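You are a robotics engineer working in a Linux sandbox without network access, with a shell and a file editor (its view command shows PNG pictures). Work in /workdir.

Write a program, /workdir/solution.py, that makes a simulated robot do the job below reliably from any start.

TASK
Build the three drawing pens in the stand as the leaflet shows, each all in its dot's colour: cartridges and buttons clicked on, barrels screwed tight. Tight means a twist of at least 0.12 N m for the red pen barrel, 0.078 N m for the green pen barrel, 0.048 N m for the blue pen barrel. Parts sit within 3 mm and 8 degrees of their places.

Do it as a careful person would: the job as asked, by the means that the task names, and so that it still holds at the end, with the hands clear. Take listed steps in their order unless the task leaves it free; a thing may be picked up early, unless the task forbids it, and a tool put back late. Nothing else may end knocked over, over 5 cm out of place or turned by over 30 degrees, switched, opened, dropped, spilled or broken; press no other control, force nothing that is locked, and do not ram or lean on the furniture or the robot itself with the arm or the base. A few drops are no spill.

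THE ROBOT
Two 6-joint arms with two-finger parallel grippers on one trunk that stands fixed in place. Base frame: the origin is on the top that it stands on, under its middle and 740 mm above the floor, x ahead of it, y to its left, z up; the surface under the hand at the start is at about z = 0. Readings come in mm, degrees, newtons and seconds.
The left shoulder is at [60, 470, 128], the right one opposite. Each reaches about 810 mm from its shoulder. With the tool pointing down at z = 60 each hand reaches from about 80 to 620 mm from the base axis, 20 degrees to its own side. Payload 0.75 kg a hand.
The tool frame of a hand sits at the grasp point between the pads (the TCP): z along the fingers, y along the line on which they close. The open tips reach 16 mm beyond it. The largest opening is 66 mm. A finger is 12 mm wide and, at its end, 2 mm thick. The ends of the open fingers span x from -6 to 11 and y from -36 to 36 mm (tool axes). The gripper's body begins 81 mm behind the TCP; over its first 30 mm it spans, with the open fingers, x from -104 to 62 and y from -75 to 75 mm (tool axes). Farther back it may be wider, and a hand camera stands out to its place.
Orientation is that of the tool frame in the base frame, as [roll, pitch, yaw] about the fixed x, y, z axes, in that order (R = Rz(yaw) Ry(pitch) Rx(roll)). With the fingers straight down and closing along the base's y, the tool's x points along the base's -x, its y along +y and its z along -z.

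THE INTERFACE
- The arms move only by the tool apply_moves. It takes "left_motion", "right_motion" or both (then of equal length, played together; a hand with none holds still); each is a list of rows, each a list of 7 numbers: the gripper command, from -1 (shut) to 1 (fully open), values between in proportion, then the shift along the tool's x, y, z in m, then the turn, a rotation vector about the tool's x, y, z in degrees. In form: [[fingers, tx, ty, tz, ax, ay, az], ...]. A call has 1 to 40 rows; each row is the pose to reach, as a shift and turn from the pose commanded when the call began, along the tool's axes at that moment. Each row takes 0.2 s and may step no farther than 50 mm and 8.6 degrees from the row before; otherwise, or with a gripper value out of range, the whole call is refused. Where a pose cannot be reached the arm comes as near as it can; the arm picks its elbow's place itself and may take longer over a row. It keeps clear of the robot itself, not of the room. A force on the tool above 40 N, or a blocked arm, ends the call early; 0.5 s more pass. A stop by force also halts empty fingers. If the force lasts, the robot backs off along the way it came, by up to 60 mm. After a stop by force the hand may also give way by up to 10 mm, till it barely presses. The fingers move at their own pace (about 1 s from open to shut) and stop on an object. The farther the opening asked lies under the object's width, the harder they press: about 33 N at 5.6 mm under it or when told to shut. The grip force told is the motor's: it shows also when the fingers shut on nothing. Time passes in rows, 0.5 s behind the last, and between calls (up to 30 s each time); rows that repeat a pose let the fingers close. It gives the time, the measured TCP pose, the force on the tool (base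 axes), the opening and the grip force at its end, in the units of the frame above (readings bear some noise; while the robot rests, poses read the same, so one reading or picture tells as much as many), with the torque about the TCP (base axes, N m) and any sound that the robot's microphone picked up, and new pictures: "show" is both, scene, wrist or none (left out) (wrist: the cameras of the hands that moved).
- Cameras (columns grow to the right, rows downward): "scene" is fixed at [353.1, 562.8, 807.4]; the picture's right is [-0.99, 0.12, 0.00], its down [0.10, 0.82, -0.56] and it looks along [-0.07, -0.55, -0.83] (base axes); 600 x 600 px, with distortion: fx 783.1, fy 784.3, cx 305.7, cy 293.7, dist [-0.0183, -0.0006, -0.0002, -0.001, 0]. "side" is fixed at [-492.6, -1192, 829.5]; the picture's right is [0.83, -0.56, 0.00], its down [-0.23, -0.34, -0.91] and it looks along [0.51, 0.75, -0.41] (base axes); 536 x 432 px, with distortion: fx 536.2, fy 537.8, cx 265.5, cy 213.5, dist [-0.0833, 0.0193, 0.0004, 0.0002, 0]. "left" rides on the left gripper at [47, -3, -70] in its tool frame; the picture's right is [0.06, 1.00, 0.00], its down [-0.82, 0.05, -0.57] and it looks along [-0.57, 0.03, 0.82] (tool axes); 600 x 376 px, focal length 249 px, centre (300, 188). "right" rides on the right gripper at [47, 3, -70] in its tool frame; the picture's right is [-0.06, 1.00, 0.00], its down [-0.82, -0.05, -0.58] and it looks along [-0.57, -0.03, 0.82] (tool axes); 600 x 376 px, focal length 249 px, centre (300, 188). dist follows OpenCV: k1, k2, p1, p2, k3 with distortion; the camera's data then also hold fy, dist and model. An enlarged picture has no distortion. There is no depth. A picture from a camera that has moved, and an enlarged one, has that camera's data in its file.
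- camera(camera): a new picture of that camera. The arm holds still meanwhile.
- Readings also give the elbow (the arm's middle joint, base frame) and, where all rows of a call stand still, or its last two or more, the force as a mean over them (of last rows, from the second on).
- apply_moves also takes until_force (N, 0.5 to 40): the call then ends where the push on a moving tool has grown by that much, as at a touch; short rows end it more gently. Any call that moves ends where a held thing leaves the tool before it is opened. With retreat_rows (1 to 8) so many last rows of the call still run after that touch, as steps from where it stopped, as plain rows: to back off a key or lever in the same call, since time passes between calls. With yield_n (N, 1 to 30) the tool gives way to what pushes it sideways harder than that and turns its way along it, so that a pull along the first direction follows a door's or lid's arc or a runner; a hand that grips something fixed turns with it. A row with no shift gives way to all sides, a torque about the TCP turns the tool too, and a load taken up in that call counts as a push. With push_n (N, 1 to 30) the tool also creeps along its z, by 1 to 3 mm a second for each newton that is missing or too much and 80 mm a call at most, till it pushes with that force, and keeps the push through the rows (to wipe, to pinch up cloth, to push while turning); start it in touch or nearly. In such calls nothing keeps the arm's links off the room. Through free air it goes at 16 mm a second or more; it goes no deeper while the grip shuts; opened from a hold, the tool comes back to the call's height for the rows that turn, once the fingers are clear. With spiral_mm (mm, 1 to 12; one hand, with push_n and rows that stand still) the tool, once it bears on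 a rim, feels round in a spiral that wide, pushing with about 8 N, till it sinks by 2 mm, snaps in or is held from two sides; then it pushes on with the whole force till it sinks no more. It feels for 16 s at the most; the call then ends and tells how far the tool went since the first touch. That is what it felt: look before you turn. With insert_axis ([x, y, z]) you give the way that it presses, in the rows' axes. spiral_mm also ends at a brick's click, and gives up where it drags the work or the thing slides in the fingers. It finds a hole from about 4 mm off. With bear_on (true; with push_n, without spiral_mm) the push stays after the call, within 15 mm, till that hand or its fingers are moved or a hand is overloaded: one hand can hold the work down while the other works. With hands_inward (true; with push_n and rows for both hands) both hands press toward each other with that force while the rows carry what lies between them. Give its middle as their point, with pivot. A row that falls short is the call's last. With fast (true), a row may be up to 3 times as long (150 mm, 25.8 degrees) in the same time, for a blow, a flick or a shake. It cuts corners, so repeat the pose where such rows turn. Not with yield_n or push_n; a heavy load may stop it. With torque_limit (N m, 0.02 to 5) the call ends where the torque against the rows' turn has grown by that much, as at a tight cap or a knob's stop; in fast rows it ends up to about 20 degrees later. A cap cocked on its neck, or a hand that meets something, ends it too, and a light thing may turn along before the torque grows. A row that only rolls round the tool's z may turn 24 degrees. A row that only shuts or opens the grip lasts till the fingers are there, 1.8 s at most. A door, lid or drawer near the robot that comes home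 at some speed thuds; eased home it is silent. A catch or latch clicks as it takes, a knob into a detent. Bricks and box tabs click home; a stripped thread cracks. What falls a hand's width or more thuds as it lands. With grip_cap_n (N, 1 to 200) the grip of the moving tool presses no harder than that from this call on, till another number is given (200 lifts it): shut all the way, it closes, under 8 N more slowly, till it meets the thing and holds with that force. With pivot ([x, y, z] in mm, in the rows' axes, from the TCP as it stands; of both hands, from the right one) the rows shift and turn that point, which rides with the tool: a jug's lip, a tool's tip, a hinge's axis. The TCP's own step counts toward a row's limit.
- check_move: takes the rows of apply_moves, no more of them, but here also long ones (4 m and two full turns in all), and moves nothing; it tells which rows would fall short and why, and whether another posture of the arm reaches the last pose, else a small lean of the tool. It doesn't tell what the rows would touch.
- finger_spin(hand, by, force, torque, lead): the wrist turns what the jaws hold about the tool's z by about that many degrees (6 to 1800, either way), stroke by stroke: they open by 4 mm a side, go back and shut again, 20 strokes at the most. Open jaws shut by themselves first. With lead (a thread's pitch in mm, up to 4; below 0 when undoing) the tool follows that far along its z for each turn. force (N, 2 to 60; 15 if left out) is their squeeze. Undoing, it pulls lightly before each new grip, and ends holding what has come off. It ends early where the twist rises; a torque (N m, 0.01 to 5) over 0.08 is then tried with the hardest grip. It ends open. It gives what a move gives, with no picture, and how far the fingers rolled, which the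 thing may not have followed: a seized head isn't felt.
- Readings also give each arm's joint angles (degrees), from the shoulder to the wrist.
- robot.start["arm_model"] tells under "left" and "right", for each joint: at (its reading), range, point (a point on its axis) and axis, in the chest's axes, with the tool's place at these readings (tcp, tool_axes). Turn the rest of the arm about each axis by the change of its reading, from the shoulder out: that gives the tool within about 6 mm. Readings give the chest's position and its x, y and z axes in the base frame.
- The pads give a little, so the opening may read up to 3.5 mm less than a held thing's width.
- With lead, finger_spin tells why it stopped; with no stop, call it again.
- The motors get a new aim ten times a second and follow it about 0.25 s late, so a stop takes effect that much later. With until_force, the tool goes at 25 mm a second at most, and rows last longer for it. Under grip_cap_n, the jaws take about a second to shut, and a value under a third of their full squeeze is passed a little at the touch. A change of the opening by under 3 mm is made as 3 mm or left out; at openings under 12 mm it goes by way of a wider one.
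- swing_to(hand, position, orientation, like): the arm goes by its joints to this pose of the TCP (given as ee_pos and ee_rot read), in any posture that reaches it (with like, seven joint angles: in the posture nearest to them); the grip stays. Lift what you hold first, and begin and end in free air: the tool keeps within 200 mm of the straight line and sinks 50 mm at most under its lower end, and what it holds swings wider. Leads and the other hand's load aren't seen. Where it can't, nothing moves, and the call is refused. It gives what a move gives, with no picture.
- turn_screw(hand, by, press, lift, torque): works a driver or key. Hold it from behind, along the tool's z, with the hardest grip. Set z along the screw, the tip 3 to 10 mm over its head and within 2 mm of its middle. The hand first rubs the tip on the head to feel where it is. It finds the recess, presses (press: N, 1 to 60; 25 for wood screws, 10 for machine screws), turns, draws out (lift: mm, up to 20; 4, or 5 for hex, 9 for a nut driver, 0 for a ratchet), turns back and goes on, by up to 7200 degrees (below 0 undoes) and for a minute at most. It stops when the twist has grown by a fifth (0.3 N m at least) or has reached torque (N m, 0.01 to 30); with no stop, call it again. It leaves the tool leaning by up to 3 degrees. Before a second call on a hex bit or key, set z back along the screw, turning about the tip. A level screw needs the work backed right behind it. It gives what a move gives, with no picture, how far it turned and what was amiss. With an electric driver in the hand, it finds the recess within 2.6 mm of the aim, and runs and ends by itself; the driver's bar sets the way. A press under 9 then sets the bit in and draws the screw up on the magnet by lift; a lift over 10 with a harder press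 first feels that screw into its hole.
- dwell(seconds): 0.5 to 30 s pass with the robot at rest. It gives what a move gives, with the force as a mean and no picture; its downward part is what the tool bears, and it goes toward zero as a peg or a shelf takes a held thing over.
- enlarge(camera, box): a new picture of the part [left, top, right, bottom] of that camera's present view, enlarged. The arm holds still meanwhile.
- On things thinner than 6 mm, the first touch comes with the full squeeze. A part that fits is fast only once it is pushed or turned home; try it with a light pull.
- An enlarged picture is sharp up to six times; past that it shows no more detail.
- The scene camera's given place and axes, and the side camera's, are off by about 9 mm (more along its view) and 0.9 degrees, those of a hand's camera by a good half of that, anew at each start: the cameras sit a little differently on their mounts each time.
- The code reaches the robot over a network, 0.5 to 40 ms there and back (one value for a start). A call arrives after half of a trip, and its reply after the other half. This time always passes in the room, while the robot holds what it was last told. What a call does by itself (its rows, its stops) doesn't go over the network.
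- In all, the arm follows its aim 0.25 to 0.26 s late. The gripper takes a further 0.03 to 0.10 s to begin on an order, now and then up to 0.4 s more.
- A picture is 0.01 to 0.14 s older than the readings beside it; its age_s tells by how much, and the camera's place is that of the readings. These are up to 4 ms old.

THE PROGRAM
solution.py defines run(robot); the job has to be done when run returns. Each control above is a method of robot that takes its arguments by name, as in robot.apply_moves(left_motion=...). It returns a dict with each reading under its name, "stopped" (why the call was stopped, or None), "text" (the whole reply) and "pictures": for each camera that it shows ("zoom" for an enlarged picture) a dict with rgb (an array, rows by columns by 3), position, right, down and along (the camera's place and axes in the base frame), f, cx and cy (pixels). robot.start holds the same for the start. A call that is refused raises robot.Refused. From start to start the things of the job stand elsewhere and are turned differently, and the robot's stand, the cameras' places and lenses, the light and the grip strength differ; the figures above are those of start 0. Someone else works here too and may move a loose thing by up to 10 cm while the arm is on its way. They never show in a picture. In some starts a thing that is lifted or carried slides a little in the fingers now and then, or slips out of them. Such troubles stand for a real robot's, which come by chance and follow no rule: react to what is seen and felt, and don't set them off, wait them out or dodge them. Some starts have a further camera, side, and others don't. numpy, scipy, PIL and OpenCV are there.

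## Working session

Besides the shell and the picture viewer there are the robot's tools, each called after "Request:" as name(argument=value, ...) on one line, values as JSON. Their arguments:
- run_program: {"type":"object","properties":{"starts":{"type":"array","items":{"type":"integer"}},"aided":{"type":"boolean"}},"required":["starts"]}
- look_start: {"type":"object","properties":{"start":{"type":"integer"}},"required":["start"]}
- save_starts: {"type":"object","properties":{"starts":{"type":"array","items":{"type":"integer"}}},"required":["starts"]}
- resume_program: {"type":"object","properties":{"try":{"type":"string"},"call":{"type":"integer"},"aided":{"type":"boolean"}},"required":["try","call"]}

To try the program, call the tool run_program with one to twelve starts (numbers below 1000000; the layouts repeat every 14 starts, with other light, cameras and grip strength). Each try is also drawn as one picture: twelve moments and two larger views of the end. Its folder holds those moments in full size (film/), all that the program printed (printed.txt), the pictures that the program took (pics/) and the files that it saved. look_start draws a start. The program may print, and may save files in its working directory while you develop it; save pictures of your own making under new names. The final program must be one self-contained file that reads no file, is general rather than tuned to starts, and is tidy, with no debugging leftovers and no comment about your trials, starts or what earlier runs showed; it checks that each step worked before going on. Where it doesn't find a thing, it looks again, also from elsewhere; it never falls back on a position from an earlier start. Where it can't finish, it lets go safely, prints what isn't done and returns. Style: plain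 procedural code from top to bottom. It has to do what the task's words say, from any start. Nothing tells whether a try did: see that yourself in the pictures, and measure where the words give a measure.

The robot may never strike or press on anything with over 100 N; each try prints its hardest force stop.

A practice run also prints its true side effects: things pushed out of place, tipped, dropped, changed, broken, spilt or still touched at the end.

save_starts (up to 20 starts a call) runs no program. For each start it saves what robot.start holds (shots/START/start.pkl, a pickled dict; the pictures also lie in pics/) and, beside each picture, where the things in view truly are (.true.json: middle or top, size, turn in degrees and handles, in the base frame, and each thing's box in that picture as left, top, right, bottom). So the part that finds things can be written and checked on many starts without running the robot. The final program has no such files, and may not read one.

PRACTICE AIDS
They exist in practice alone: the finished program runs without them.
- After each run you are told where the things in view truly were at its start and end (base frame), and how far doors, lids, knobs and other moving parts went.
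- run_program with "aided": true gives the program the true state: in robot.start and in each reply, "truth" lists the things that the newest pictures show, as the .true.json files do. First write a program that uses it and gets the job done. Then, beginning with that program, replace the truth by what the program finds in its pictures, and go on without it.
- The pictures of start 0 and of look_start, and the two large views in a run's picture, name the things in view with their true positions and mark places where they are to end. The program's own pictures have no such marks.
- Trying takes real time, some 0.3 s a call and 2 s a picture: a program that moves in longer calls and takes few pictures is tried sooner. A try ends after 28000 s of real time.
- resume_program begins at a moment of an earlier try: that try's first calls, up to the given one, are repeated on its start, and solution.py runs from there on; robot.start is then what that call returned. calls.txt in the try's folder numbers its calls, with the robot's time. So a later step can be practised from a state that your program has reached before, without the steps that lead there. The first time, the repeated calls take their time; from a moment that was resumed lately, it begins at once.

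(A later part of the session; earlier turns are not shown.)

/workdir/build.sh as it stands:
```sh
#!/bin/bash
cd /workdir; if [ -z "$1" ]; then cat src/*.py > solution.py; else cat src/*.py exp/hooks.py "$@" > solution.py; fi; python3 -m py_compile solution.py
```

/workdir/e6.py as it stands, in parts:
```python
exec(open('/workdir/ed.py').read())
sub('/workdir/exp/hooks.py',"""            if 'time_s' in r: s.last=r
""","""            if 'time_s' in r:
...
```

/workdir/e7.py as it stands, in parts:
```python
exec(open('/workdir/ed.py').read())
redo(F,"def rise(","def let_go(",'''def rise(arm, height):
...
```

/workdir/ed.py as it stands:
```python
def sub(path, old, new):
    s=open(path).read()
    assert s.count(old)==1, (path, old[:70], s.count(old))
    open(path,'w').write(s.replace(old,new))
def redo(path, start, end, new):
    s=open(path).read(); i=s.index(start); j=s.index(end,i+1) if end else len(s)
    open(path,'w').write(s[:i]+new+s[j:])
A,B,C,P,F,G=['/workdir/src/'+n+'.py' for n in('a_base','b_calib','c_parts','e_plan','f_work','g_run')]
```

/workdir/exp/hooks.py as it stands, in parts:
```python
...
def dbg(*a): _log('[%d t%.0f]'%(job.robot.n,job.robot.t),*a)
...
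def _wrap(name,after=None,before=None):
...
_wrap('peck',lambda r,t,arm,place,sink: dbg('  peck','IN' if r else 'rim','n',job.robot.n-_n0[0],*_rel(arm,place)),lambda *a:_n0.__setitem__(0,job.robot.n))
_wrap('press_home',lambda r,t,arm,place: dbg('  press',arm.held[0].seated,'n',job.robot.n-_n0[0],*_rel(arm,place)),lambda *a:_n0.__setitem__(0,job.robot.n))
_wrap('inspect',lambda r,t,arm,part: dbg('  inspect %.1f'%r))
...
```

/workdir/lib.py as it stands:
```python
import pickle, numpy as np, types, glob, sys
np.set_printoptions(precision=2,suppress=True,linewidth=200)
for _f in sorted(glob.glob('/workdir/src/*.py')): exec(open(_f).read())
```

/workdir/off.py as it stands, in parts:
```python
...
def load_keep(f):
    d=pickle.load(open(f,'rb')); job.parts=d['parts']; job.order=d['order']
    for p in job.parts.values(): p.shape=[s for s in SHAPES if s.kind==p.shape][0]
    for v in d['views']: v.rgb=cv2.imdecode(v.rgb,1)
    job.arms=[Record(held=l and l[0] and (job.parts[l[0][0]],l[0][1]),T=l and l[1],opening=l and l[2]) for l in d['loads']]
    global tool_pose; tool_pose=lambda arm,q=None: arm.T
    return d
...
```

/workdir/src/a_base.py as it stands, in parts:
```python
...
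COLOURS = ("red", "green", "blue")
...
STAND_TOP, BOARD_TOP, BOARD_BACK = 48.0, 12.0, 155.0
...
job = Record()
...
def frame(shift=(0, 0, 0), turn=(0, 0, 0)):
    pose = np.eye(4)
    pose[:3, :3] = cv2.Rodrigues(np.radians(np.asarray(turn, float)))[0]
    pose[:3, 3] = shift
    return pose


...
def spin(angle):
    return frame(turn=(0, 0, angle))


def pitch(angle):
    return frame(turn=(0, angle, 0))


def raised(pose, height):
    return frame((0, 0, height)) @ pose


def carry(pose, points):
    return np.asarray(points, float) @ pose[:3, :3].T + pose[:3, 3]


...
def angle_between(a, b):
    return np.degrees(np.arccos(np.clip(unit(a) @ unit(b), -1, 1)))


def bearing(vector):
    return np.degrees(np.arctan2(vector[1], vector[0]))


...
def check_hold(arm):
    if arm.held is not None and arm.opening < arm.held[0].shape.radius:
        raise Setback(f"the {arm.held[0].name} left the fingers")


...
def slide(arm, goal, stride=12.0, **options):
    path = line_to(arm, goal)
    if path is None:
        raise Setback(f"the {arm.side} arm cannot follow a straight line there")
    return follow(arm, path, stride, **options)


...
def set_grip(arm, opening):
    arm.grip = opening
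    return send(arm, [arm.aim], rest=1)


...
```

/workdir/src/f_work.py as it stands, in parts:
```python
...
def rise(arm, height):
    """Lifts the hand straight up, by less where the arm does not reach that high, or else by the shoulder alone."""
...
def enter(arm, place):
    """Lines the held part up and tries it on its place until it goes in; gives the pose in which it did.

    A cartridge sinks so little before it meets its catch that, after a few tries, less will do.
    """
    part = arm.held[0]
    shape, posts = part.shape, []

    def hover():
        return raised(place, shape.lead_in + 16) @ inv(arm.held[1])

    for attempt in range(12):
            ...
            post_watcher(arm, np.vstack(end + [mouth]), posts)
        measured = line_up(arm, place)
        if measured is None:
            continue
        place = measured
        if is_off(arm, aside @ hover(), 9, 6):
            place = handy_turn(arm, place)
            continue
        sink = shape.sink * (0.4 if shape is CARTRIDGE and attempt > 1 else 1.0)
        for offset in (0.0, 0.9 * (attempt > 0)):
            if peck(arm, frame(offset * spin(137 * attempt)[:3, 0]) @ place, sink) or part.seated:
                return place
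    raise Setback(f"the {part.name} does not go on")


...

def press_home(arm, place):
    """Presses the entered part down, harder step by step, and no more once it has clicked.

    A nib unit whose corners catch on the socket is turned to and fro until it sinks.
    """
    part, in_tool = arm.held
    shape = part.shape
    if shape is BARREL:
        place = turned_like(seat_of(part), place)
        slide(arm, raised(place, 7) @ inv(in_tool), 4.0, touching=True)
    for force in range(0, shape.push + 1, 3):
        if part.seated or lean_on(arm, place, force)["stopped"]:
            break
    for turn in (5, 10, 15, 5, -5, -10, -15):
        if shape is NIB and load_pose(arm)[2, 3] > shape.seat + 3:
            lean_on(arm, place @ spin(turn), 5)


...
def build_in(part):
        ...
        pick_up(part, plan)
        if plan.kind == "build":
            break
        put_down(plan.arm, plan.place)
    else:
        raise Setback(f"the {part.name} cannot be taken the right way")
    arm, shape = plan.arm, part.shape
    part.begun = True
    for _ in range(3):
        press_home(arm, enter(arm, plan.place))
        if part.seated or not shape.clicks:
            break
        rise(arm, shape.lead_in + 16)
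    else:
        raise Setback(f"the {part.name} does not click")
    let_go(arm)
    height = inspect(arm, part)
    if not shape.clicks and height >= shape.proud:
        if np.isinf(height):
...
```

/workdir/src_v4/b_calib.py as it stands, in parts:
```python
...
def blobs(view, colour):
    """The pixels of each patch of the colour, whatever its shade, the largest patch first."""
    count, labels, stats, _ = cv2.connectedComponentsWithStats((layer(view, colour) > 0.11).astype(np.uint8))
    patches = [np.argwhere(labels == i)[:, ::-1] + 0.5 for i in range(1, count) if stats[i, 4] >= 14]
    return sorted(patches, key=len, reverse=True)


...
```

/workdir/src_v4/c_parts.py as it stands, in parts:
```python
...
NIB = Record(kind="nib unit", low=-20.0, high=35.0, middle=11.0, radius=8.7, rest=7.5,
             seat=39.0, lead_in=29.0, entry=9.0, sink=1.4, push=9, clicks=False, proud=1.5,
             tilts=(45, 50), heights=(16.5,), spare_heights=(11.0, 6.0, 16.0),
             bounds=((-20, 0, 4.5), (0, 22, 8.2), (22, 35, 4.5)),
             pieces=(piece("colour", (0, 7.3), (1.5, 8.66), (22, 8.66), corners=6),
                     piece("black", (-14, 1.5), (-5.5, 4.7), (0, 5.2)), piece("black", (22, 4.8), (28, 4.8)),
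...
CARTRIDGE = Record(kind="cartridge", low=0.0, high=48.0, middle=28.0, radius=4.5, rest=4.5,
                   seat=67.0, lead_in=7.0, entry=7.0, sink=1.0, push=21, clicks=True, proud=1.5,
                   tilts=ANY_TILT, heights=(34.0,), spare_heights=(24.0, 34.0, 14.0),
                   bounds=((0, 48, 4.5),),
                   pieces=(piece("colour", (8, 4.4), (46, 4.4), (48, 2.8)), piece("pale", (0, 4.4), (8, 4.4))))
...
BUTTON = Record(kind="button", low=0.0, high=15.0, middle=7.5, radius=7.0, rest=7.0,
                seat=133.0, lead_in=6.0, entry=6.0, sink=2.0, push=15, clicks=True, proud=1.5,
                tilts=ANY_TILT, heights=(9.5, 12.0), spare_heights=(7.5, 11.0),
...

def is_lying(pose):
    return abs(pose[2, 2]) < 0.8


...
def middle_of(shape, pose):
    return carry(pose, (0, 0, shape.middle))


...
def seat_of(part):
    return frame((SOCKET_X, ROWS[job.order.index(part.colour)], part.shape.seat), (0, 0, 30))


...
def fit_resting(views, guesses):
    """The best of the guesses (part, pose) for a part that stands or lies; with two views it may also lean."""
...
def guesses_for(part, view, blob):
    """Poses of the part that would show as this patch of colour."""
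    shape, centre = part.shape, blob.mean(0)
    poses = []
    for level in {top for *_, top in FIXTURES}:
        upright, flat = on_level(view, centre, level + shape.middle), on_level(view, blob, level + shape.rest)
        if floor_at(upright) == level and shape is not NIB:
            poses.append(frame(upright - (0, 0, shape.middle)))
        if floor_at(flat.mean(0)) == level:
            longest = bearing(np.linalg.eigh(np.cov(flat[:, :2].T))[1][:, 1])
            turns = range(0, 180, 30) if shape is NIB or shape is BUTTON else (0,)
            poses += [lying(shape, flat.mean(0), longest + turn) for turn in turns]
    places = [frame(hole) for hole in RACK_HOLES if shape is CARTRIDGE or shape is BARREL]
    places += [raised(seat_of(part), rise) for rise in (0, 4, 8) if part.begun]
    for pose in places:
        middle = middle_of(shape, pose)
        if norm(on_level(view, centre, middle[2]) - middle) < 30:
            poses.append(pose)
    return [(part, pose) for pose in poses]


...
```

```bash
cd /workdir && awk '$1>=193 && $1<=216' runs/041_start99/moves.txt | cut -c1-200 | awk '{$5=substr($5,length($5)-22)}1'; echo; awk '$1>=323 && $1<=336' runs/041_start107/moves.txt | cut -c1-200| awk '{$5=substr($5,length($5)-22)}1'; echo; grep -h -B1 -A2 "FALSE IN" runs/041_start*/log.txt | grep "peck\|FALSE\|press" | sed 's/^ *\[[0-9]* t[0-9]*[^]]*\] *//' | cut -c1-34 | paste - - - | cut -c1-110
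```

```text
193 455 left 3 _up/slide/follow/follow [323.5, 402.4, 31.9] [-1.5, -13.3, 0.0, 158.9, 88.0, 21.9, -113.4] [1.4, 1.6, 3.4] 26.9
194 456 left 1 tle/slide/follow/follow [324.8, 401.4, 31.8] [-1.5, -12.8, 0.0, 158.5, 88.0, 22.2, -113.9] [-7.0, -0.8, 1.6] 26.9
195 456 left 1 tle/slide/follow/follow [325.4, 401.2, 33.3] [-1.5, -13.0, 0.0, 158.5, 88.2, 22.3, -113.7] [1.0, -1.1, -5.2] 26.9
196 457 left 1 tle/slide/follow/follow [325.2, 402.1, 33.0] [-1.7, -13.1, 0.0, 158.4, 87.4, 22.3, -113.4] [0.8, -0.5, -6.5] 26.9
197 458 left 1 tle/slide/follow/follow [326.1, 403.1, 33.6] [-1.7, -13.1, 0.0, 158.3, 87.3, 22.0, -113.2] [-1.0, 0.9, -5.0] 26.9
198 459 left 4 _up/slide/follow/follow [323.8, 403.1, 19.2] [-2.0, -9.1, 0.0, 159.8, 101.1, 22.8, -128.2] [-14.8, 0.6, 18.0] 26.1
199 460 left 1 tle/slide/follow/follow [323.8, 403.2, 19.1] [-2.0, -9.1, 0.0, 159.7, 100.9, 22.8, -128.0] [-22.3, 4.2, 14.8] 25.7
200 460 left 1 tle/slide/follow/follow [324.1, 403.3, 19.1] [-1.9, -9.1, 0.0, 159.6, 100.4, 22.6, -127.1] [-31.1, 5.2, 19.0] 25.4
201 461 left 1 tle/slide/follow/follow [324.2, 402.7, 19.4] [-1.9, -9.2, 0.0, 159.5, 100.0, 22.7, -126.4] [0.9, -1.5, -1.1] 26.9
202 462 left 2 empt/attempt/clear_hand [324.1, 402.7, 19.5] [-1.9, -9.2, 0.0, 159.5, 99.8, 22.7, -126.4] [0.5, -1.6, -1.4] 26.9
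203 465 left 8 hand/rise/follow/follow [322.5, 402.7, 87.3] [-1.9, -26.6, 0.0, 153.8, 51.3, 29.1, -73.4] [0.7, -1.9, -6.8] 26.9
204 466 right 2 empt/attempt/clear_hand [353.9, -468.4, 284.8] [0.5, -14.9, 0.0, 95.2, -0.3, 94.7, 0.5] [6.8, 0.1, 4.9] 65.9
205 467 left 4 ch/travel/follow/follow [325.1, 404.2, 62.0] [-1.9, -20.7, 0.0, 155.9, 63.7, 24.6, -87.6] [0.6, 1.9, 4.4] 26.9
206 468 left 1 look_again/look_at/snap [324.5, 404.0, 61.4] [-1.9, -20.7, 0.0, 156.0, 63.8, 24.6, -87.9] [1.4, 0.7, 4.4] 26.9
208 470 left 3 _up/slide/follow/follow [326.8, 404.0, 33.2] [-1.8, -13.1, 0.0, 158.1, 86.4, 21.9, -112.2] [1.1, 1.5, 3.4] 26.9
209 471 left 1 tle/slide/follow/follow [326.8, 403.0, 33.8] [-1.6, -13.1, 0.0, 158.2, 87.2, 21.9, -113.0] [7.4, -0.2, -4.4] 26.9
210 472 left 4 _up/slide/follow/follow [326.2, 402.8, 19.3] [-1.5, -9.0, 0.0, 159.4, 101.1, 22.2, -128.0] [0.4, -0.4, 5.3] 26.9
211 473 left 1 tle/slide/follow/follow [327.7, 402.6, 19.2] [-1.6, -8.7, 0.0, 158.9, 100.0, 22.4, -126.7] [-5.9, -0.8, 2.6] 26.9
212 474 left 2 ild_in/pick_up/set_grip [328.3, 402.6, 20.0] [-2.1, -8.5, 0.0, 158.9, 100.2, 23.1, -127.5] [-7.3, 1.5, 1.7] 16.0
213 476 left 6 k_up/rise/follow/follow [327.5, 401.1, 64.6] [-1.9, -20.5, 0.0, 155.8, 66.4, 25.2, -90.6] [0.2, -0.7, -5.9] 16.0
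214 478 left 9 er/travel/follow/follow [338.3, 364.5, 113.5] [7.1, -26.1, 0.0, 149.3, 50.2, 27.3, -89.3] [1.8, 0.8, -5.9] 16.0
215 480 left 2 /travel/follow/set_grip [337.2, 363.4, 113.2] [7.1, -26.1, 0.0, 149.2, 50.2, 27.7, -89.4] [-1.3, -2.0, -1.3] 25.7
216 482 left 2 /travel/follow/set_grip [337.8, 364.2, 112.9] [7.3, -26.1, 0.0, 149.2, 49.4, 27.2, -88.3] [-1.0, 2.2, 0.2] 0.0

323 682 left 3 eck/slide/follow/follow [351.2, 31.9, 118.8] [57.1, 35.4, 0.0, 58.3, -2.0, 85.1, -1.8] [12.9, -19.1, 1.0] 7.4
324 682 left 1 eck/slide/follow/follow [350.8, 31.2, 118.8] [57.1, 34.9, 0.0, 59.3, -1.8, 83.9, -1.6] [13.0, -18.3, 1.3] 7.4
325 683 left 1 uild_in/enter/peck/peck [351.2, 31.4, 118.8] [57.1, 34.8, 0.0, 59.4, -1.8, 83.8, -1.6] [2.3, -4.6, 0.0] 7.4
326 684 left 2 uild_in/enter/peck/peck [352.2, 31.4, 114.3] [57.1, 35.3, 0.0, 59.3, -2.0, 83.7, -1.6] [-8.5, 12.6, 1.9] 7.4
327 685 left 2 home/press_home/lean_on [352.0, 31.5, 114.2] [57.1, 35.1, 0.0, 59.7, -2.0, 83.3, -1.6] [7.5, -11.4, 12.7] 7.4
328 686 left 2 home/press_home/lean_on [352.0, 31.6, 114.2] [57.1, 34.8, 0.0, 60.4, -2.0, 82.6, -1.6] [8.0, -9.9, 15.3] 7.4
329 687 left 2 home/press_home/lean_on [351.5, 31.8, 114.2] [57.1, 34.7, 0.0, 60.4, -2.0, 82.8, -1.6] [-1.4, 1.3, 11.2] 7.4
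330 688 left 2 home/press_home/lean_on [351.6, 31.7, 114.2] [57.1, 34.7, 0.0, 60.5, -2.0, 82.6, -1.6] [5.7, -9.9, 19.6] 7.4
331 689 left 2 home/press_home/lean_on [351.5, 32.2, 114.1] [57.1, 34.8, 0.0, 60.3, -2.0, 82.9, -1.6] [-5.6, 7.3, 15.0] 7.4
332 690 left 2 home/press_home/lean_on [351.6, 32.0, 114.0] [57.1, 34.8, 0.0, 60.3, -2.0, 82.9, -1.6] [-1.2, 2.5, 20.2] 7.4
333 690 left 2 home/press_home/lean_on [351.8, 32.5, 113.5] [57.1, 34.8, 0.0, 60.5, -2.0, 82.8, -1.6] [-2.5, 3.7, 22.9] 7.4
334 691 left 2 home/press_home/lean_on [350.3, 35.1, 109.2] [57.0, 34.8, 0.0, 61.2, -2.0, 82.7, -1.8] [-0.3, -1.3, 23.5] 7.6
335 693 left 4 d_in/rise/follow/follow [349.8, 35.0, 131.9] [57.1, 34.4, 0.0, 57.6, -2.0, 86.8, -1.8] [2.5, -3.0, -6.9] 7.4
336 701 right 40 rk/travel/follow/follow [358.2, -463.0, 277.8] [2.7, -14.2, 0.0, 95.9, -1.9, 93.4, 2.1] [3.0, 1.5, -2.0] 65.8

peck IN n 7 [ 0.5 -0.8  5. ] [ 0. 	FALSE IN 123 1.5	press True n 3 [-0.3  0.4 -0.1] [-
peck rim n 13 [-0.3 -0.6  7.2] [-0	FALSE IN 35 2.4	press False n 8 [0.8 1.8 5.8] [-0.
peck rim n 5 [ 0.5 -0.2  6.5] [-0.	FALSE IN 194 2.0	press False n 8 [0.1 0.5 3.8] [-0.
peck rim n 11 [ 1.4 -1.1  7.6] [-0	FALSE IN 311 2.1	press False n 8 [0.5 0.2 6.9] [-0.
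peck rim n 10 [ 1.3 -0.8  6.9] [-0	FALSE IN 74 2.0	press False n 8 [0.6 0.5 6. ] [-0.
peck IN n 6 [-1.3  0.1  5.5] [ 0.6	FALSE IN 350 1.4	press True n 2 [-1.5  1.  -0.2] [ 
peck rim n 7 [ 0.6 -0.7  6.9] [-0.	FALSE IN 318 1.7	press False n 8 [ 1.  -1.1  5.1] [
peck IN n 4 [ 1.  -0.2  5.4] [-0.5	FALSE IN 122 2.3	press True n 4 [ 0.2 -1.  -0.3] [-
peck rim n 6 [ 0.6 -0.7  6.7] [-0.	FALSE IN 0 1.9	press False n 8 [-0.2  0.4  6.6] [
peck rim n 5 [ 0.6 -0.3  6.9] [ 0.	FALSE IN 39 1.8	press False n 8 [ 0.5 -0.   6.9] [
peck IN n 6 [1.1 0.5 4.9] [-0.1 -0	FALSE IN 216 1.9	press True n 3 [0.4 1.5 0.2] [-0.2
peck rim n 4 [ 0.5 -1.1  6.4] [-0.	FALSE IN 167 1.2	press False n 8 [-0.2 -0.1  5.7] [
peck rim n 4 [ 1.2 -0.1  6.9] [-0.	FALSE IN 137 2.1	press False n 8 [-0.9  3.8  1.9] [
peck rim n 9 [ 1.6 -1.5  6.1] [-0.	FALSE IN 171 1.4	press True n 3 [ 0.8  0.3 -0.2] [-
peck IN n 6 [ 0.5 -0.5  4.9] [ 0.2	FALSE IN 147 1.6	press True n 3 [ 0.4 -0.2 -0.5] [-
peck rim n 11 [-0.1  0.5  6.6] [ 0	FALSE IN 54 1.8	press False n 8 [ 0.2 -0.   5.7] [
peck rim n 7 [2.1 0.1 6.8] [-0.3 -	FALSE IN 127 1.5	press False n 8 [2.3 0.1 6.1] [-0.
peck rim n 5 [ 0.4 -1.8  6.9] [0.2	FALSE IN 189 1.7	press False n 8 [ 0.4 -0.6  5. ] [
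peck IN n 4 [ 1.6 -1.1  5.2] [-0.1	FALSE IN 141 2.2	press True n 3 [ 1.5 -1.1 -0.1] [-
peck rim n 5 [ 0.2 -1.   7.1] [-0.	FALSE IN 91 2.5	press False n 8 [1.  0.5 4.8] [-0.
peck rim n 7 [0.3 0.  6.6] [ 0.3 -	FALSE IN 43 2.4	press False n 8 [0.5 0.2 6.2] [0. 
peck rim n 6 [0.2 0.3 6.9] [ 0.  -	FALSE IN 79 2.1	press False n 8 [-0.1  0.   6.3] [
peck rim n 5 [ 0.9 -0.6  7. ] [ 0.	FALSE IN 246 2.0	press False n 8 [ 0.5 -0.1  6.4] [
peck IN n 3 [-0.9 -0.6  4.8] [ 0.1	FALSE IN 50 2.0	press True n 3 [-0.9 -1.  -0.1] [-
```

```bash
cd /workdir && cat src/e_plan.py
```

```text
# ---------------------------------------------------------------- planning grips

RISE = 45.0


def hold(shape, tilt, height, on_floor):
    """The tool's pose in a part's frame; on a lying part the fingers end short of the floor."""
    slant = np.radians(tilt)
    depth = 6.0
    if on_floor:
        depth = min(depth, (shape.rest - 1.6 - 5.1 * abs(np.cos(slant))) / max(abs(np.sin(slant)), 0.01))
    return frame((0, 0, height)) @ pitch(180 + tilt) @ frame((-PAD_X, 0, depth - FINGER_TIP[2]))


def gape(shape):
    return 2 * shape.radius + 9


def turns_of(shape):
    return range(0, 360, 60 if shape is NIB else 10)


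def turned_like(pose, model, step=0.01):
    """The pose turned about its own z, by a multiple of step, to come nearest to the model."""
    between = inv(pose) @ model
    angle = bearing((between[0, 0] + between[1, 1], between[1, 0] - between[0, 1]))
    return pose @ spin(step * round(angle / step))


def merit(arm, tool, opening, boxes, rise=RISE):
    """How well the hand can come straight down to the pose: up to 0 with room all round, or None."""
    q = joints_for(arm, tool, 1.0)
    above = None if q is None else joints_for(arm, raised(tool, rise), 1.0)
    if above is None or np.abs(above - q).max() > 45:
        return None
    balls = arm_balls(arm, q, opening) + (0, 0, 3, 0)
    balls[2 * len(FINGER_BALLS):, 3] += 4
    room = gaps(balls, boxes).min()
    if room < 1.2:
        return None
    spare = np.minimum(np.minimum(q, above) - JOINT_LOW, JOINT_HIGH - np.maximum(q, above)) * (1, 1, 0.4, 1, 0.6, 2)
    cost = max(0.0, 3.6 - room) * 3 + max(0.0, 12 - spare.min()) / 4 + (abs(q[3]) + abs(q[5]) / 3) / 300
    return -cost - 1.5 * sum(np.abs(above - mishap).max() < 15 for mishap in arm.mishaps)


def best_of(options):
    return max((option for option in options if option is not None and option.merit is not None),
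               key=lambda option: option.merit, default=None)


def best_turn(arm, shape, pose, grip, boxes, turns, rise=RISE):
    """The turn of the pose about its axis at which the grip suits the arm best."""
    options = []
    for turn in turns:
        turned = pose @ spin(turn)
        value = merit(arm, turned @ grip, gape(shape), boxes, rise)
        if value is not None:
            options.append(Record(pose=turned, merit=value - 8 * abs(turned[2, 1]) * is_lying(pose)))
    return best_of(options)


def turns_to_take(shape, pose, slants=(0,)):
    """Turns about a resting part's axis; on a lying part they leave both fingers about level."""
    if not is_lying(pose):
        return turns_of(shape)
    level = np.degrees(np.arctan2(pose[2, 1], pose[2, 0]))
    return [level + half + slant for half in (0, 180) for slant in slants]


def ways_to_build_in(part, on_floor, boxes):
    """Each arm and grip that can bring the part into its place, with the best of the turns it may have there."""
    shape, found = part.shape, []
    for arm, tilt, height in itertools.product(job.arms, shape.tilts, shape.heights):
        grip = hold(shape, tilt, height, on_floor)
        seat = best_turn(arm, shape, seat_of(part), grip, boxes, turns_of(shape), shape.lead_in + 18)
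        if seat is not None:
            cost = abs(tilt) / 40 + (tilt < 0) + 0.3 * (height != shape.heights[0])
            found.append(Record(arm=arm, grip=grip, place=seat.pose, merit=seat.merit - cost))
    return found


def direct_move(part, pose, ways, boxes):
    """The best of the ways to build the part in by which it can also be taken from the pose."""
    plans = []
    for way in ways:
        take = best_turn(way.arm, part.shape, pose, way.grip, boxes, turns_to_take(part.shape, pose))
        if take is not None:
            plans.append(Record(arm=way.arm, grip=way.grip, take=take.pose, place=way.place, kind="build",
                                merit=way.merit + take.merit))
    return best_of(plans)


def free_spots(part, boxes):
    """Poses on the front of the board from which the part can go on, the best first.

    From the best it goes straight to its place; from the others it has to be stood up first.
    """
    shape, spots = part.shape, []
    ways = {flat: sorted(ways_to_build_in(part, flat, boxes), key=lambda way: -way.merit)[:4] for flat in (True, False)}
    if shape is not NIB:
        ways[True] += [Record(arm=arm, grip=hold(shape, 45, shape.heights[0], True), place=None, merit=-7.0)
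                       for arm in job.arms]
    for x, y in itertools.product((-95, -120), range(-300, 301, 50)):
        poses = [lying(shape, (x, y), heading) for heading in range(0, 360, 20)]
        for pose in poses + [frame((x, y, BOARD_TOP))] * (shape is not NIB):
            axis = carry(pose, np.outer(np.linspace(shape.low, shape.high, 5), (0, 0, 1)))
            if gaps(np.c_[axis[:, :2], np.full((5, 2), (BOARD_TOP + 21, 20))], boxes).min() > 0:
                onward = direct_move(part, pose, ways[is_lying(pose)], boxes)
                if onward is not None:
                    spots.append(Record(pose=pose, merit=onward.merit - abs(y - seat_of(part)[1, 3]) / 300))
    return sorted(spots, key=lambda spot: -spot.merit)


def way_to_put_down(arm, shape, grip, spots, boxes):
    best = None
    for spot in spots:
        if best is not None and spot.merit < best.merit + 0.3:
            break
        put = best_turn(arm, shape, spot.pose, grip, boxes, turns_to_take(shape, spot.pose))
        if put is not None:
            best = best_of([best, Record(pose=put.pose, merit=put.merit + spot.merit)])
    return best


def detour(part, boxes):
    """A move to a free spot, for a part that cannot be taken as it has to be held in the end."""
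    shape, pose = part.shape, part.pose
    plans = []
    for arm, tilt, height in itertools.product(job.arms, range(-135, 150, 15), shape.spare_heights):
        grip = hold(shape, tilt, height, abs(tilt) > 30)
        take = best_turn(arm, shape, pose, grip, boxes, turns_to_take(shape, pose, (0, -10, 10, -20, 20)))
        if take is not None:
            cost = abs(take.pose[2] @ grip[:, 2] + 1) * 3 + 0.5 * (height != shape.spare_heights[0])
            plans.append(Record(arm=arm, grip=grip, take=take.pose, kind="shift", merit=take.merit - cost))
    plans = sorted(plans, key=lambda plan: -plan.merit)[:14]
    spots = free_spots(part, boxes) if plans else []
    for plan in plans:
        put = way_to_put_down(plan.arm, shape, plan.grip, spots, boxes)
        plan.place, plan.merit = (None, None) if put is None else (put.pose, plan.merit + put.merit)
    return best_of(plans)


def way_out(part, boxes):
    """A stroke of the shut fingers on top of a hemmed-in part that draws it into the open."""
    shape, pose = part.shape, part.pose
    middle = middle_of(shape, pose)
    top = np.r_[middle[:2], middle[2] + shape.rest if is_lying(pose) else corners_of(shape, pose)[:, 2].max()]
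    walls = obstacles([part], floor_at(middle))
    balls = np.array([(*carry(pose, (0, 0, z)), radius) for low, high, radius in shape.bounds
                      for z in np.linspace(low + 3, high - 3, 4)])
    strokes = []
    for heading, length in itertools.product(range(0, 360, 15), (16, 26)):
        shift = length * spin(heading)[:3, 0]
        rooms = [gaps(balls + np.r_[share * shift, 0], walls).min() for share in (0, 0.25, 0.5, 1)]
        if min(rooms) > min(rooms[0], 0) - 0.3 and floor_at(middle + shift * (1 + 12 / length)) == floor_at(middle):
            room = gaps(np.r_[middle + shift, shape.radius][None], walls)[0]
            strokes.append(Record(shift=shift, merit=min(room, 22) + rooms[1] - length / 10))
    plans = []
    for stroke in sorted(strokes, key=lambda stroke: -stroke.merit)[:4]:
        for arm, heading, tilt in itertools.product(job.arms, range(0, 360, 20), (0, 20, -20, 40, -40)):
            tool = frame(top, (0, 0, heading)) @ pitch(180 + tilt) @ frame((5 * np.sign(tilt) - PAD_X, 0, -16))
            merits = [merit(arm, frame(share * stroke.shift) @ tool, 0.0, boxes) for share in (0, 1)]
            if None not in merits:
                plans.append(Record(arm=arm, grip=inv(pose) @ tool, take=pose, place=frame(stroke.shift) @ pose,
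                                    kind="drag", merit=stroke.merit / 4 + min(merits) - abs(tilt) / 15))
    return best_of(plans)


def plan_move(part):
    """How to take the part to its place; where that is tight or out of reach, into the open first."""
    boxes = obstacles([part])
    plan = direct_move(part, part.pose, ways_to_build_in(part, is_lying(part.pose), boxes), boxes)
    if plan is None or (plan.merit < -6 and not part.shifted):
        plan = best_of([detour(part, boxes), plan])
    if plan is None or (plan.merit < -8 and not part.shifted and part.shape is NIB):
        plan = way_out(part, boxes) or plan
    if plan is None:
        raise Setback(f"no hand gets at the {part.name}")
    return plan
```

```bash
cd /workdir && ls runs/041_start108/*.pkl | grep "k02[0-9]*_rest" | head; cat off.py | head -40; python3 - <<'E'
import pickle,glob,cv2,numpy as np
fs=sorted(glob.glob('/workdir/runs/041_start108/k0[23]*_rest1.pkl'))[:8]
ims=[]
for f in fs:
    d=pickle.load(open(f,'rb'))
    t=d['truth'].get('blue nib unit'); print(f[-15:],t and {k:v for k,v in t.items() if k not in('box','name')})
    im=cv2.imdecode(d['views'][0].rgb,1)[...,::-1]; ims.append(cv2.resize(im,(400,250)))
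while len(ims)%3: ims.append(ims[0]*0)
cv2.imwrite('/workdir/tmp_s1.png',np.vstack([np.hstack(ims[i:i+3]) for i in range(0,len(ims),3)]))
E
```

```text
runs/041_start108/k0201_rest2.pkl
runs/041_start108/k0219_rest1.pkl
runs/041_start108/k0222_rest1.pkl
runs/041_start108/k0225_rest1.pkl
runs/041_start108/k0232_rest1.pkl
runs/041_start108/k0235_rest1.pkl
runs/041_start108/k0257_rest1.pkl
runs/041_start108/k0266_rest1.pkl
runs/041_start108/k0269_rest1.pkl
runs/041_start108/k0272_rest1.pkl
exec(open('/workdir/lib.py').read())
import json,time,os
NM={"nib unit":"nib unit","cartridge":"ink cartridge","barrel":"pen barrel","button":"end button"}
def stand_of(s): s%=14; return np.array([295 if s in(1,5,13) else 345,90 if s==8 else 40,0.])
def truth_of(s): return {t['name']:t for f in glob.glob(f'/workdir/shots/{s%14}/pics/*.true.json') for t in json.load(open(f))['things']}
def load_layout(s):
    st=pickle.load(open(f'/workdir/shots/{s}/start.pkl','rb')); job.robot=types.SimpleNamespace(start=st)
    T=truth_of(s); S=stand_of(s); job.stand=frame(S); job.parts={}; job.order=COLOURS
    job.arms=[make_arm(x) for x in('left','right')]
    for a in job.arms: apply_errors(a,np.zeros(18))
    for sh in SHAPES:
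        for c in COLOURS:
            t=T.get(c+' '+NM[sh.kind]); P=None
            if t:
                C=np.array(t['centre'])-S
                if t['tilt']>45: P=frame(C,(0,0,t['yaw']+180))@pitch(180-t['tilt'] if t['tilt']!=90 else 90)@frame((0,0,-(sh.low+sh.high)/2)); P[2,3]+=-0.5*(sh is NIB)
                else: P=frame((C[0],C[1],t['foot_top_z'][0]))
            job.parts[c,sh.kind]=Record(shape=sh,colour=c,name=c+' '+sh.kind,pose=P,truth=t,last_seen=None,begun=False,done=False,shifted=False,seated=False,view=None)
def load_job(path):
    job.__dict__.update(pickle.load(open(path,'rb')))
    for p in job.parts.values(): p.shape=[s for s in SHAPES if s.kind==p.shape.kind][0]
def load_keep(f):
    d=pickle.load(open(f,'rb')); job.parts=d['parts']; job.order=d['order']
    for p in job.parts.values(): p.shape=[s for s in SHAPES if s.kind==p.shape][0]
    for v in d['views']: v.rgb=cv2.imdecode(v.rgb,1)
    job.arms=[Record(held=l and l[0] and (job.parts[l[0][0]],l[0][1]),T=l and l[1],opening=l and l[2]) for l in d['loads']]
    global tool_pose; tool_pose=lambda arm,q=None: arm.T
    return d
def draw(view,part,pose,text=''):
    im=np.ascontiguousarray(view.rgb[...,::-1])
    if pose is not None:
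        loads=[b for a in job.arms if a.held is not None and a.held[0] is not part for b in boxes_round(a.held[0].shape,a.T@a.held[1])]
        solids=np.vstack([box_planes(obstacles([o for o in job.parts.values() if o is part or (o.begun and o.colour==part.colour and o.shape.seat<part.shape.seat)])),view.hands]+([box_planes(stack(loads))] if loads else []))
        for skin,pts,n in outline(part.shape,pose,view):
            if len(pts):
                W=carry(pose,pts); hid=blocked(view.pose[:3,3],W,solids)
                for p,h in zip(project(view,W),hid): cv2.circle(im,(int((p[0]-.5)*16),int((p[1]-.5)*16)),20,(128,128,128) if h else (255,255,0),-1,cv2.LINE_AA,4)
    cv2.putText(im,text,(4,370),0,.55,(0,0,0),3); cv2.putText(im,text,(4,370),0,.55,(0,255,255),1); return im
def sheet(ims,out='v/a.png',cols=4,w=450):
    ims=[cv2.resize(i,(w,int(w*376/600)),interpolation=cv2.INTER_AREA) for i in ims]; ims+=[ims[0]*0]*(-len(ims)%cols)
k0219_rest1.pkl {'centre': [343.0, -25.0, 58.0], 'size': [15.0, 17.0, 55.0], 'yaw': -32.0, 'tilt': 42, 'foot_top_z': [30.0, 86.0]}
k0222_rest1.pkl {'centre': [343.0, -25.0, 58.0], 'size': [15.0, 17.0, 55.0], 'yaw': -32.0, 'tilt': 42, 'foot_top_z': [30.0, 86.0]}
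k0225_rest1.pkl {'centre': [343.0, -25.0, 58.0], 'size': [15.0, 17.0, 55.0], 'yaw': -32.0, 'tilt': 42, 'foot_top_z': [30.0, 86.0]}
k0232_rest1.pkl {'centre': [343.0, -25.0, 58.0], 'size': [15.0, 17.0, 55.0], 'yaw': -32.0, 'tilt': 42, 'foot_top_z': [30.0, 86.0]}
k0235_rest1.pkl {'centre': [343.0, -25.0, 58.0], 'size': [15.0, 17.0, 55.0], 'yaw': -32.0, 'tilt': 42, 'foot_top_z': [30.0, 86.0]}
k0257_rest1.pkl {'centre': [343.0, -25.0, 58.0], 'size': [15.0, 17.0, 55.0], 'yaw': -32.0, 'tilt': 42, 'foot_top_z': [30.0, 86.0]}
k0266_rest1.pkl {'centre': [343.0, -25.0, 58.0], 'size': [15.0, 17.0, 55.0], 'yaw': -32.0, 'tilt': 42, 'foot_top_z': [30.0, 86.0]}
k0269_rest1.pkl {'centre': [343.0, -25.0, 58.0], 'size': [15.0, 17.0, 55.0], 'yaw': -32.0, 'tilt': 42, 'foot_top_z': [30.0, 86.0]}
```

View /workdir/tmp_s1.png

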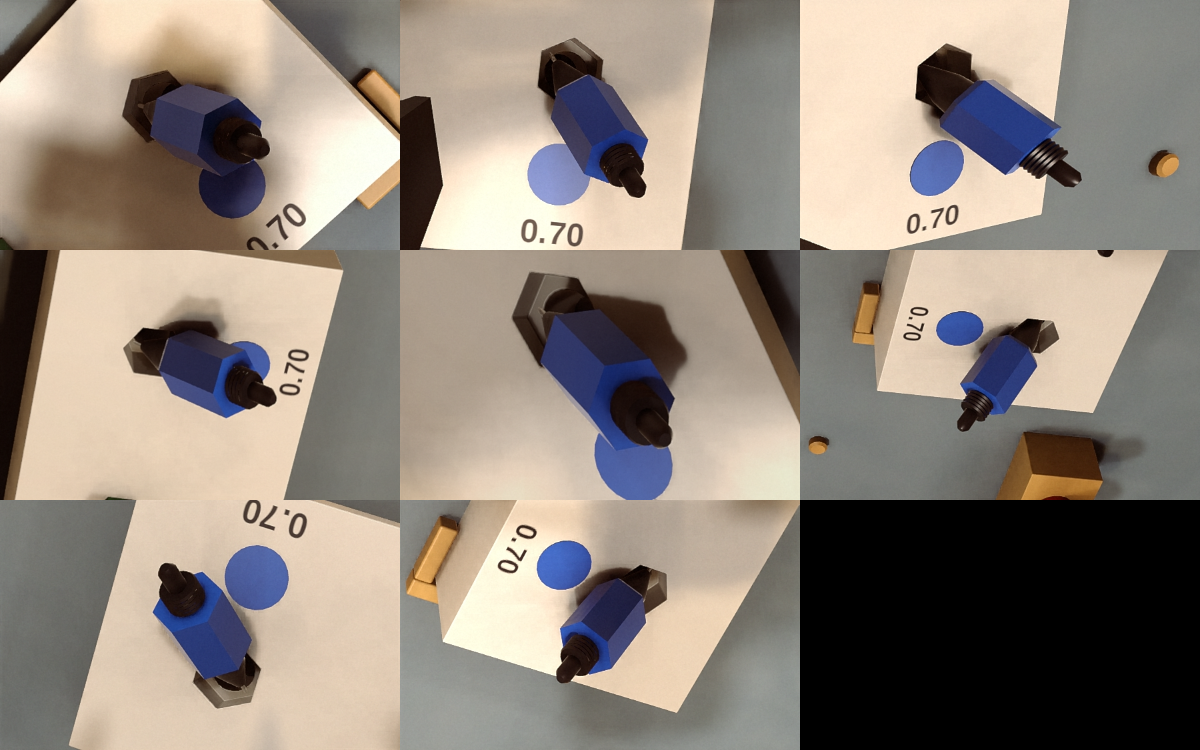

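```bash
cd /workdir && cat > tmp_e.py <<'E'
exec(open('/workdir/ed.py').read())
sub(F,"shape is CARTRIDGE and attempt > 1","shape is CARTRIDGE and attempt > 5")
sub(F,"that, after a few tries, less will do","that, after many tries, less will do")
sub(F,"def press_home(arm, place):","def press_home(arm, place, most):")
sub(F,"range(0, shape.push + 1, 3)","range(0, most + 1, 3)")
sub(F,'''    for _ in range(3):
        press_home(arm, enter(arm, plan.place))
''','''    for extra in (0, 3, 9):
        press_home(arm, enter(arm, plan.place), shape.push + extra)
''')
sub(C,"sink=1.0, push=21","sink=1.0, push=15")
sub(C,"sink=2.0, push=15","sink=2.0, push=9")
sub(C,'''def is_lying(pose):
''','''def toppled(part, heading):
    """The pose of a nib unit that leans toward the heading, with its tip in its socket."""
    return frame((*seat_of(part)[:2, 3], STAND_TOP - 2.4), (0, 0, heading)) @ pitch(42) @ frame((0, 0, 9.2))


def is_lying(pose):
''')
sub(C,'''    for pose in places:
        middle = middle_of(shape, pose)
''','''    places += [toppled(part, heading) @ spin(turn) for heading in range(0, 360, 30) for turn in (0, 30)
               if part.begun and shape is NIB]
    for pose in places:
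        middle = middle_of(shape, pose)
''')
sub('/workdir/exp/hooks.py',"_wrap('press_home',lambda r,t,arm,place:","_wrap('press_home',lambda r,t,arm,place,most:")
E
python3 tmp_e.py && ./build.sh && cat lib.py | head -20 && cat > tmp_t.py <<'E'
exec(open('/workdir/off.py').read())
ims=[]
for f in sorted(glob.glob('/workdir/runs/041_start108/k0[23]*_rest1.pkl'))[:12]:
    d=load_keep(f); part=job.parts['blue','nib unit']; v=d['views'][0]; job.stand=frame((345,40,0))
    bl=blobs(v,'blue'); t=time.time()
    g=[(part,p) for _,p in d['guesses']]+[(part,toppled(part,h)@spin(a)) for h in range(0,360,30) for a in(0,30)]
    fit=fit_resting([v],g); c=carry(fit.pose,(0,0,7.5))
    print(f[-15:],np.round(c,1),'tilt %.0f head %.0f share %.2f score %.0f'%(angle_between(fit.pose[:3,2],np.array([0,0,1.])),bearing(fit.pose[:3,2]),fit.share,fit.score),fit.whole,'%.1fs'%(time.time()-t))
E
python3 tmp_t.py
```

```text
import pickle, numpy as np, types, glob, sys
np.set_printoptions(precision=2,suppress=True,linewidth=200)
for _f in sorted(glob.glob('/workdir/src/*.py')): exec(open(_f).read())
k0219_rest1.pkl [ -2.  -65.   57.7] tilt 42 head -146 share 0.85 score 72 True 0.5s
k0222_rest1.pkl [ -2.2 -65.   58.3] tilt 42 head -147 share 0.90 score 94 True 0.5s
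k0225_rest1.pkl [ -2.3 -64.8  58.1] tilt 42 head -146 share 0.76 score 79 True 0.8s
k0232_rest1.pkl [ -2.6 -64.4  57.1] tilt 42 head -147 share 0.86 score 96 True 0.6s
k0235_rest1.pkl [ -1.9 -64.6  55.6] tilt 43 head -147 share 0.78 score 74 True 0.8s
k0257_rest1.pkl [ -2.2 -64.8  58. ] tilt 43 head -146 share 0.92 score 108 True 0.5s
k0266_rest1.pkl [ -2.2 -64.8  57.8] tilt 42 head -145 share 0.86 score 79 True 0.5s
k0269_rest1.pkl [ -2.1 -64.9  57.9] tilt 43 head -146 share 0.87 score 89 True 0.5s
k0272_rest1.pkl [ -2.2 -65.1  58.4] tilt 42 head -147 share 0.94 score 106 True 0.5s
k0279_rest1.pkl [ -2.3 -65.5  58.5] tilt 42 head -145 share 0.85 score 89 True 0.5s
k0285_rest1.pkl [ -2.2 -64.8  58. ] tilt 43 head -146 share 0.85 score 71 True 0.4s
k0317_rest1.pkl [ -2.2 -64.7  57.9] tilt 42 head -145 share 0.84 score 71 True 0.5s
```

View /workdir/runs/041_start102/film.png

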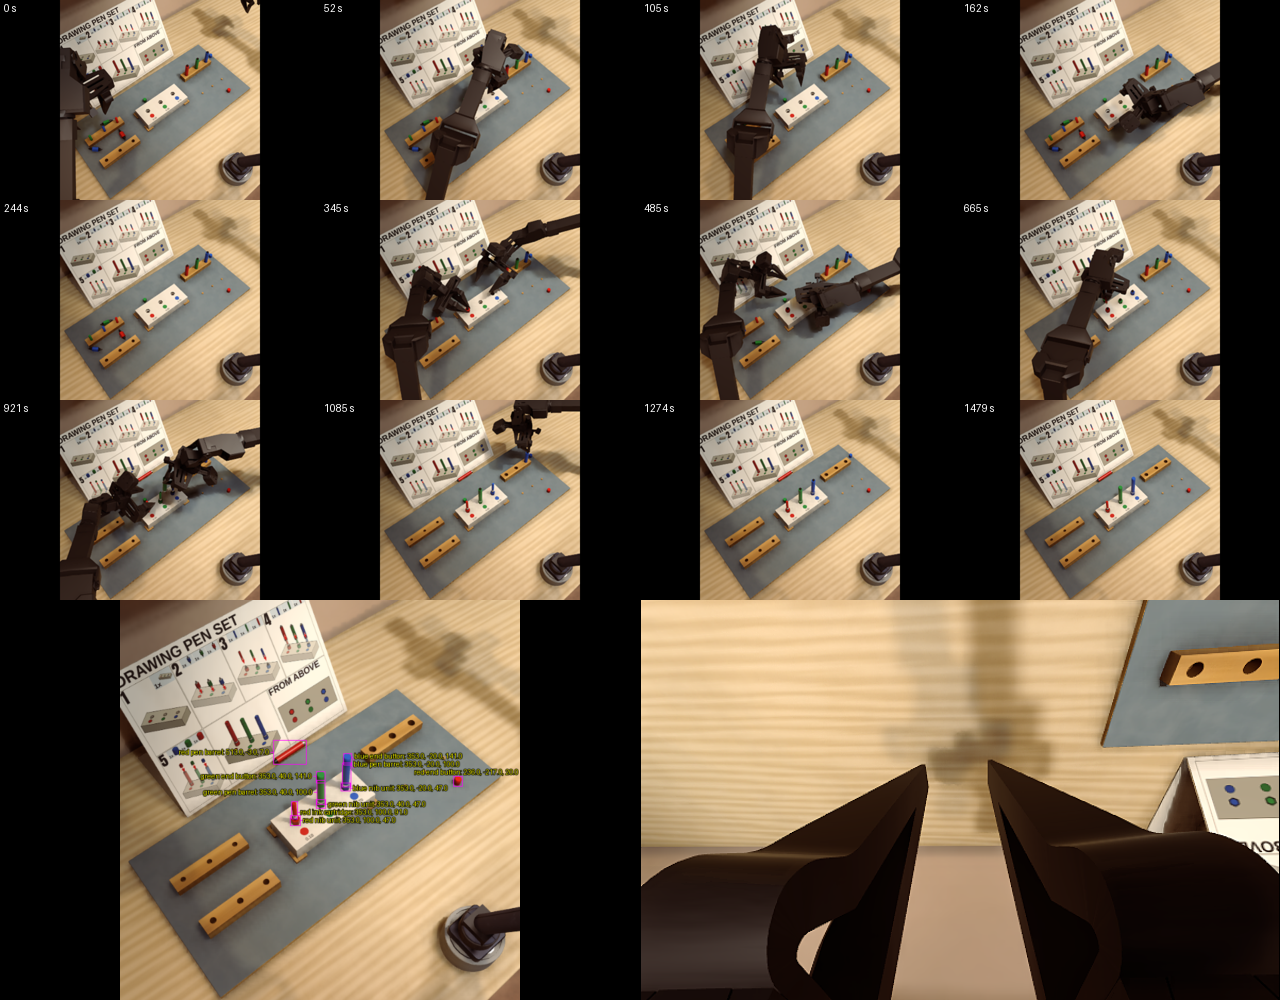

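```bash
cd /workdir && cat exp/nibs.py && cat > exp/topple.py <<'E'

_peck=peck; _top={}
def peck(arm,place,sink):
    part=arm.held[0]
    if not _top:
        _top.update(rng=np.random.default_rng(int(abs(job.robot.start['left_ee_pos'][0]*10+job.robot.start['pictures']['scene']['position'][0]*100))+9),todo=set(COLOURS))
    if part.shape is NIB and part.colour in _top['todo']:
        _top['todo'].discard(part.colour); r=_top['rng']; a=r.uniform(0,360); d=r.uniform(1.5,4.5); h=r.uniform(14,30)
        slide(arm,frame(d*spin(a)[:3,0])@raised(place,h)@spin(r.uniform(-25,25))@inv(arm.held[1]),6.0)
        dbg('RELEASE',part.name,round(d,1),round(h)); set_grip(arm,26); rise(arm,45); set_grip(arm,0.); check_hold(arm)
    return _peck(arm,place,sink)
E
./build.sh exp/nibs.py exp/topple.py
```

```text
_fin=finish
def finish(part):
    if part.shape is NIB: _fin(part)
```

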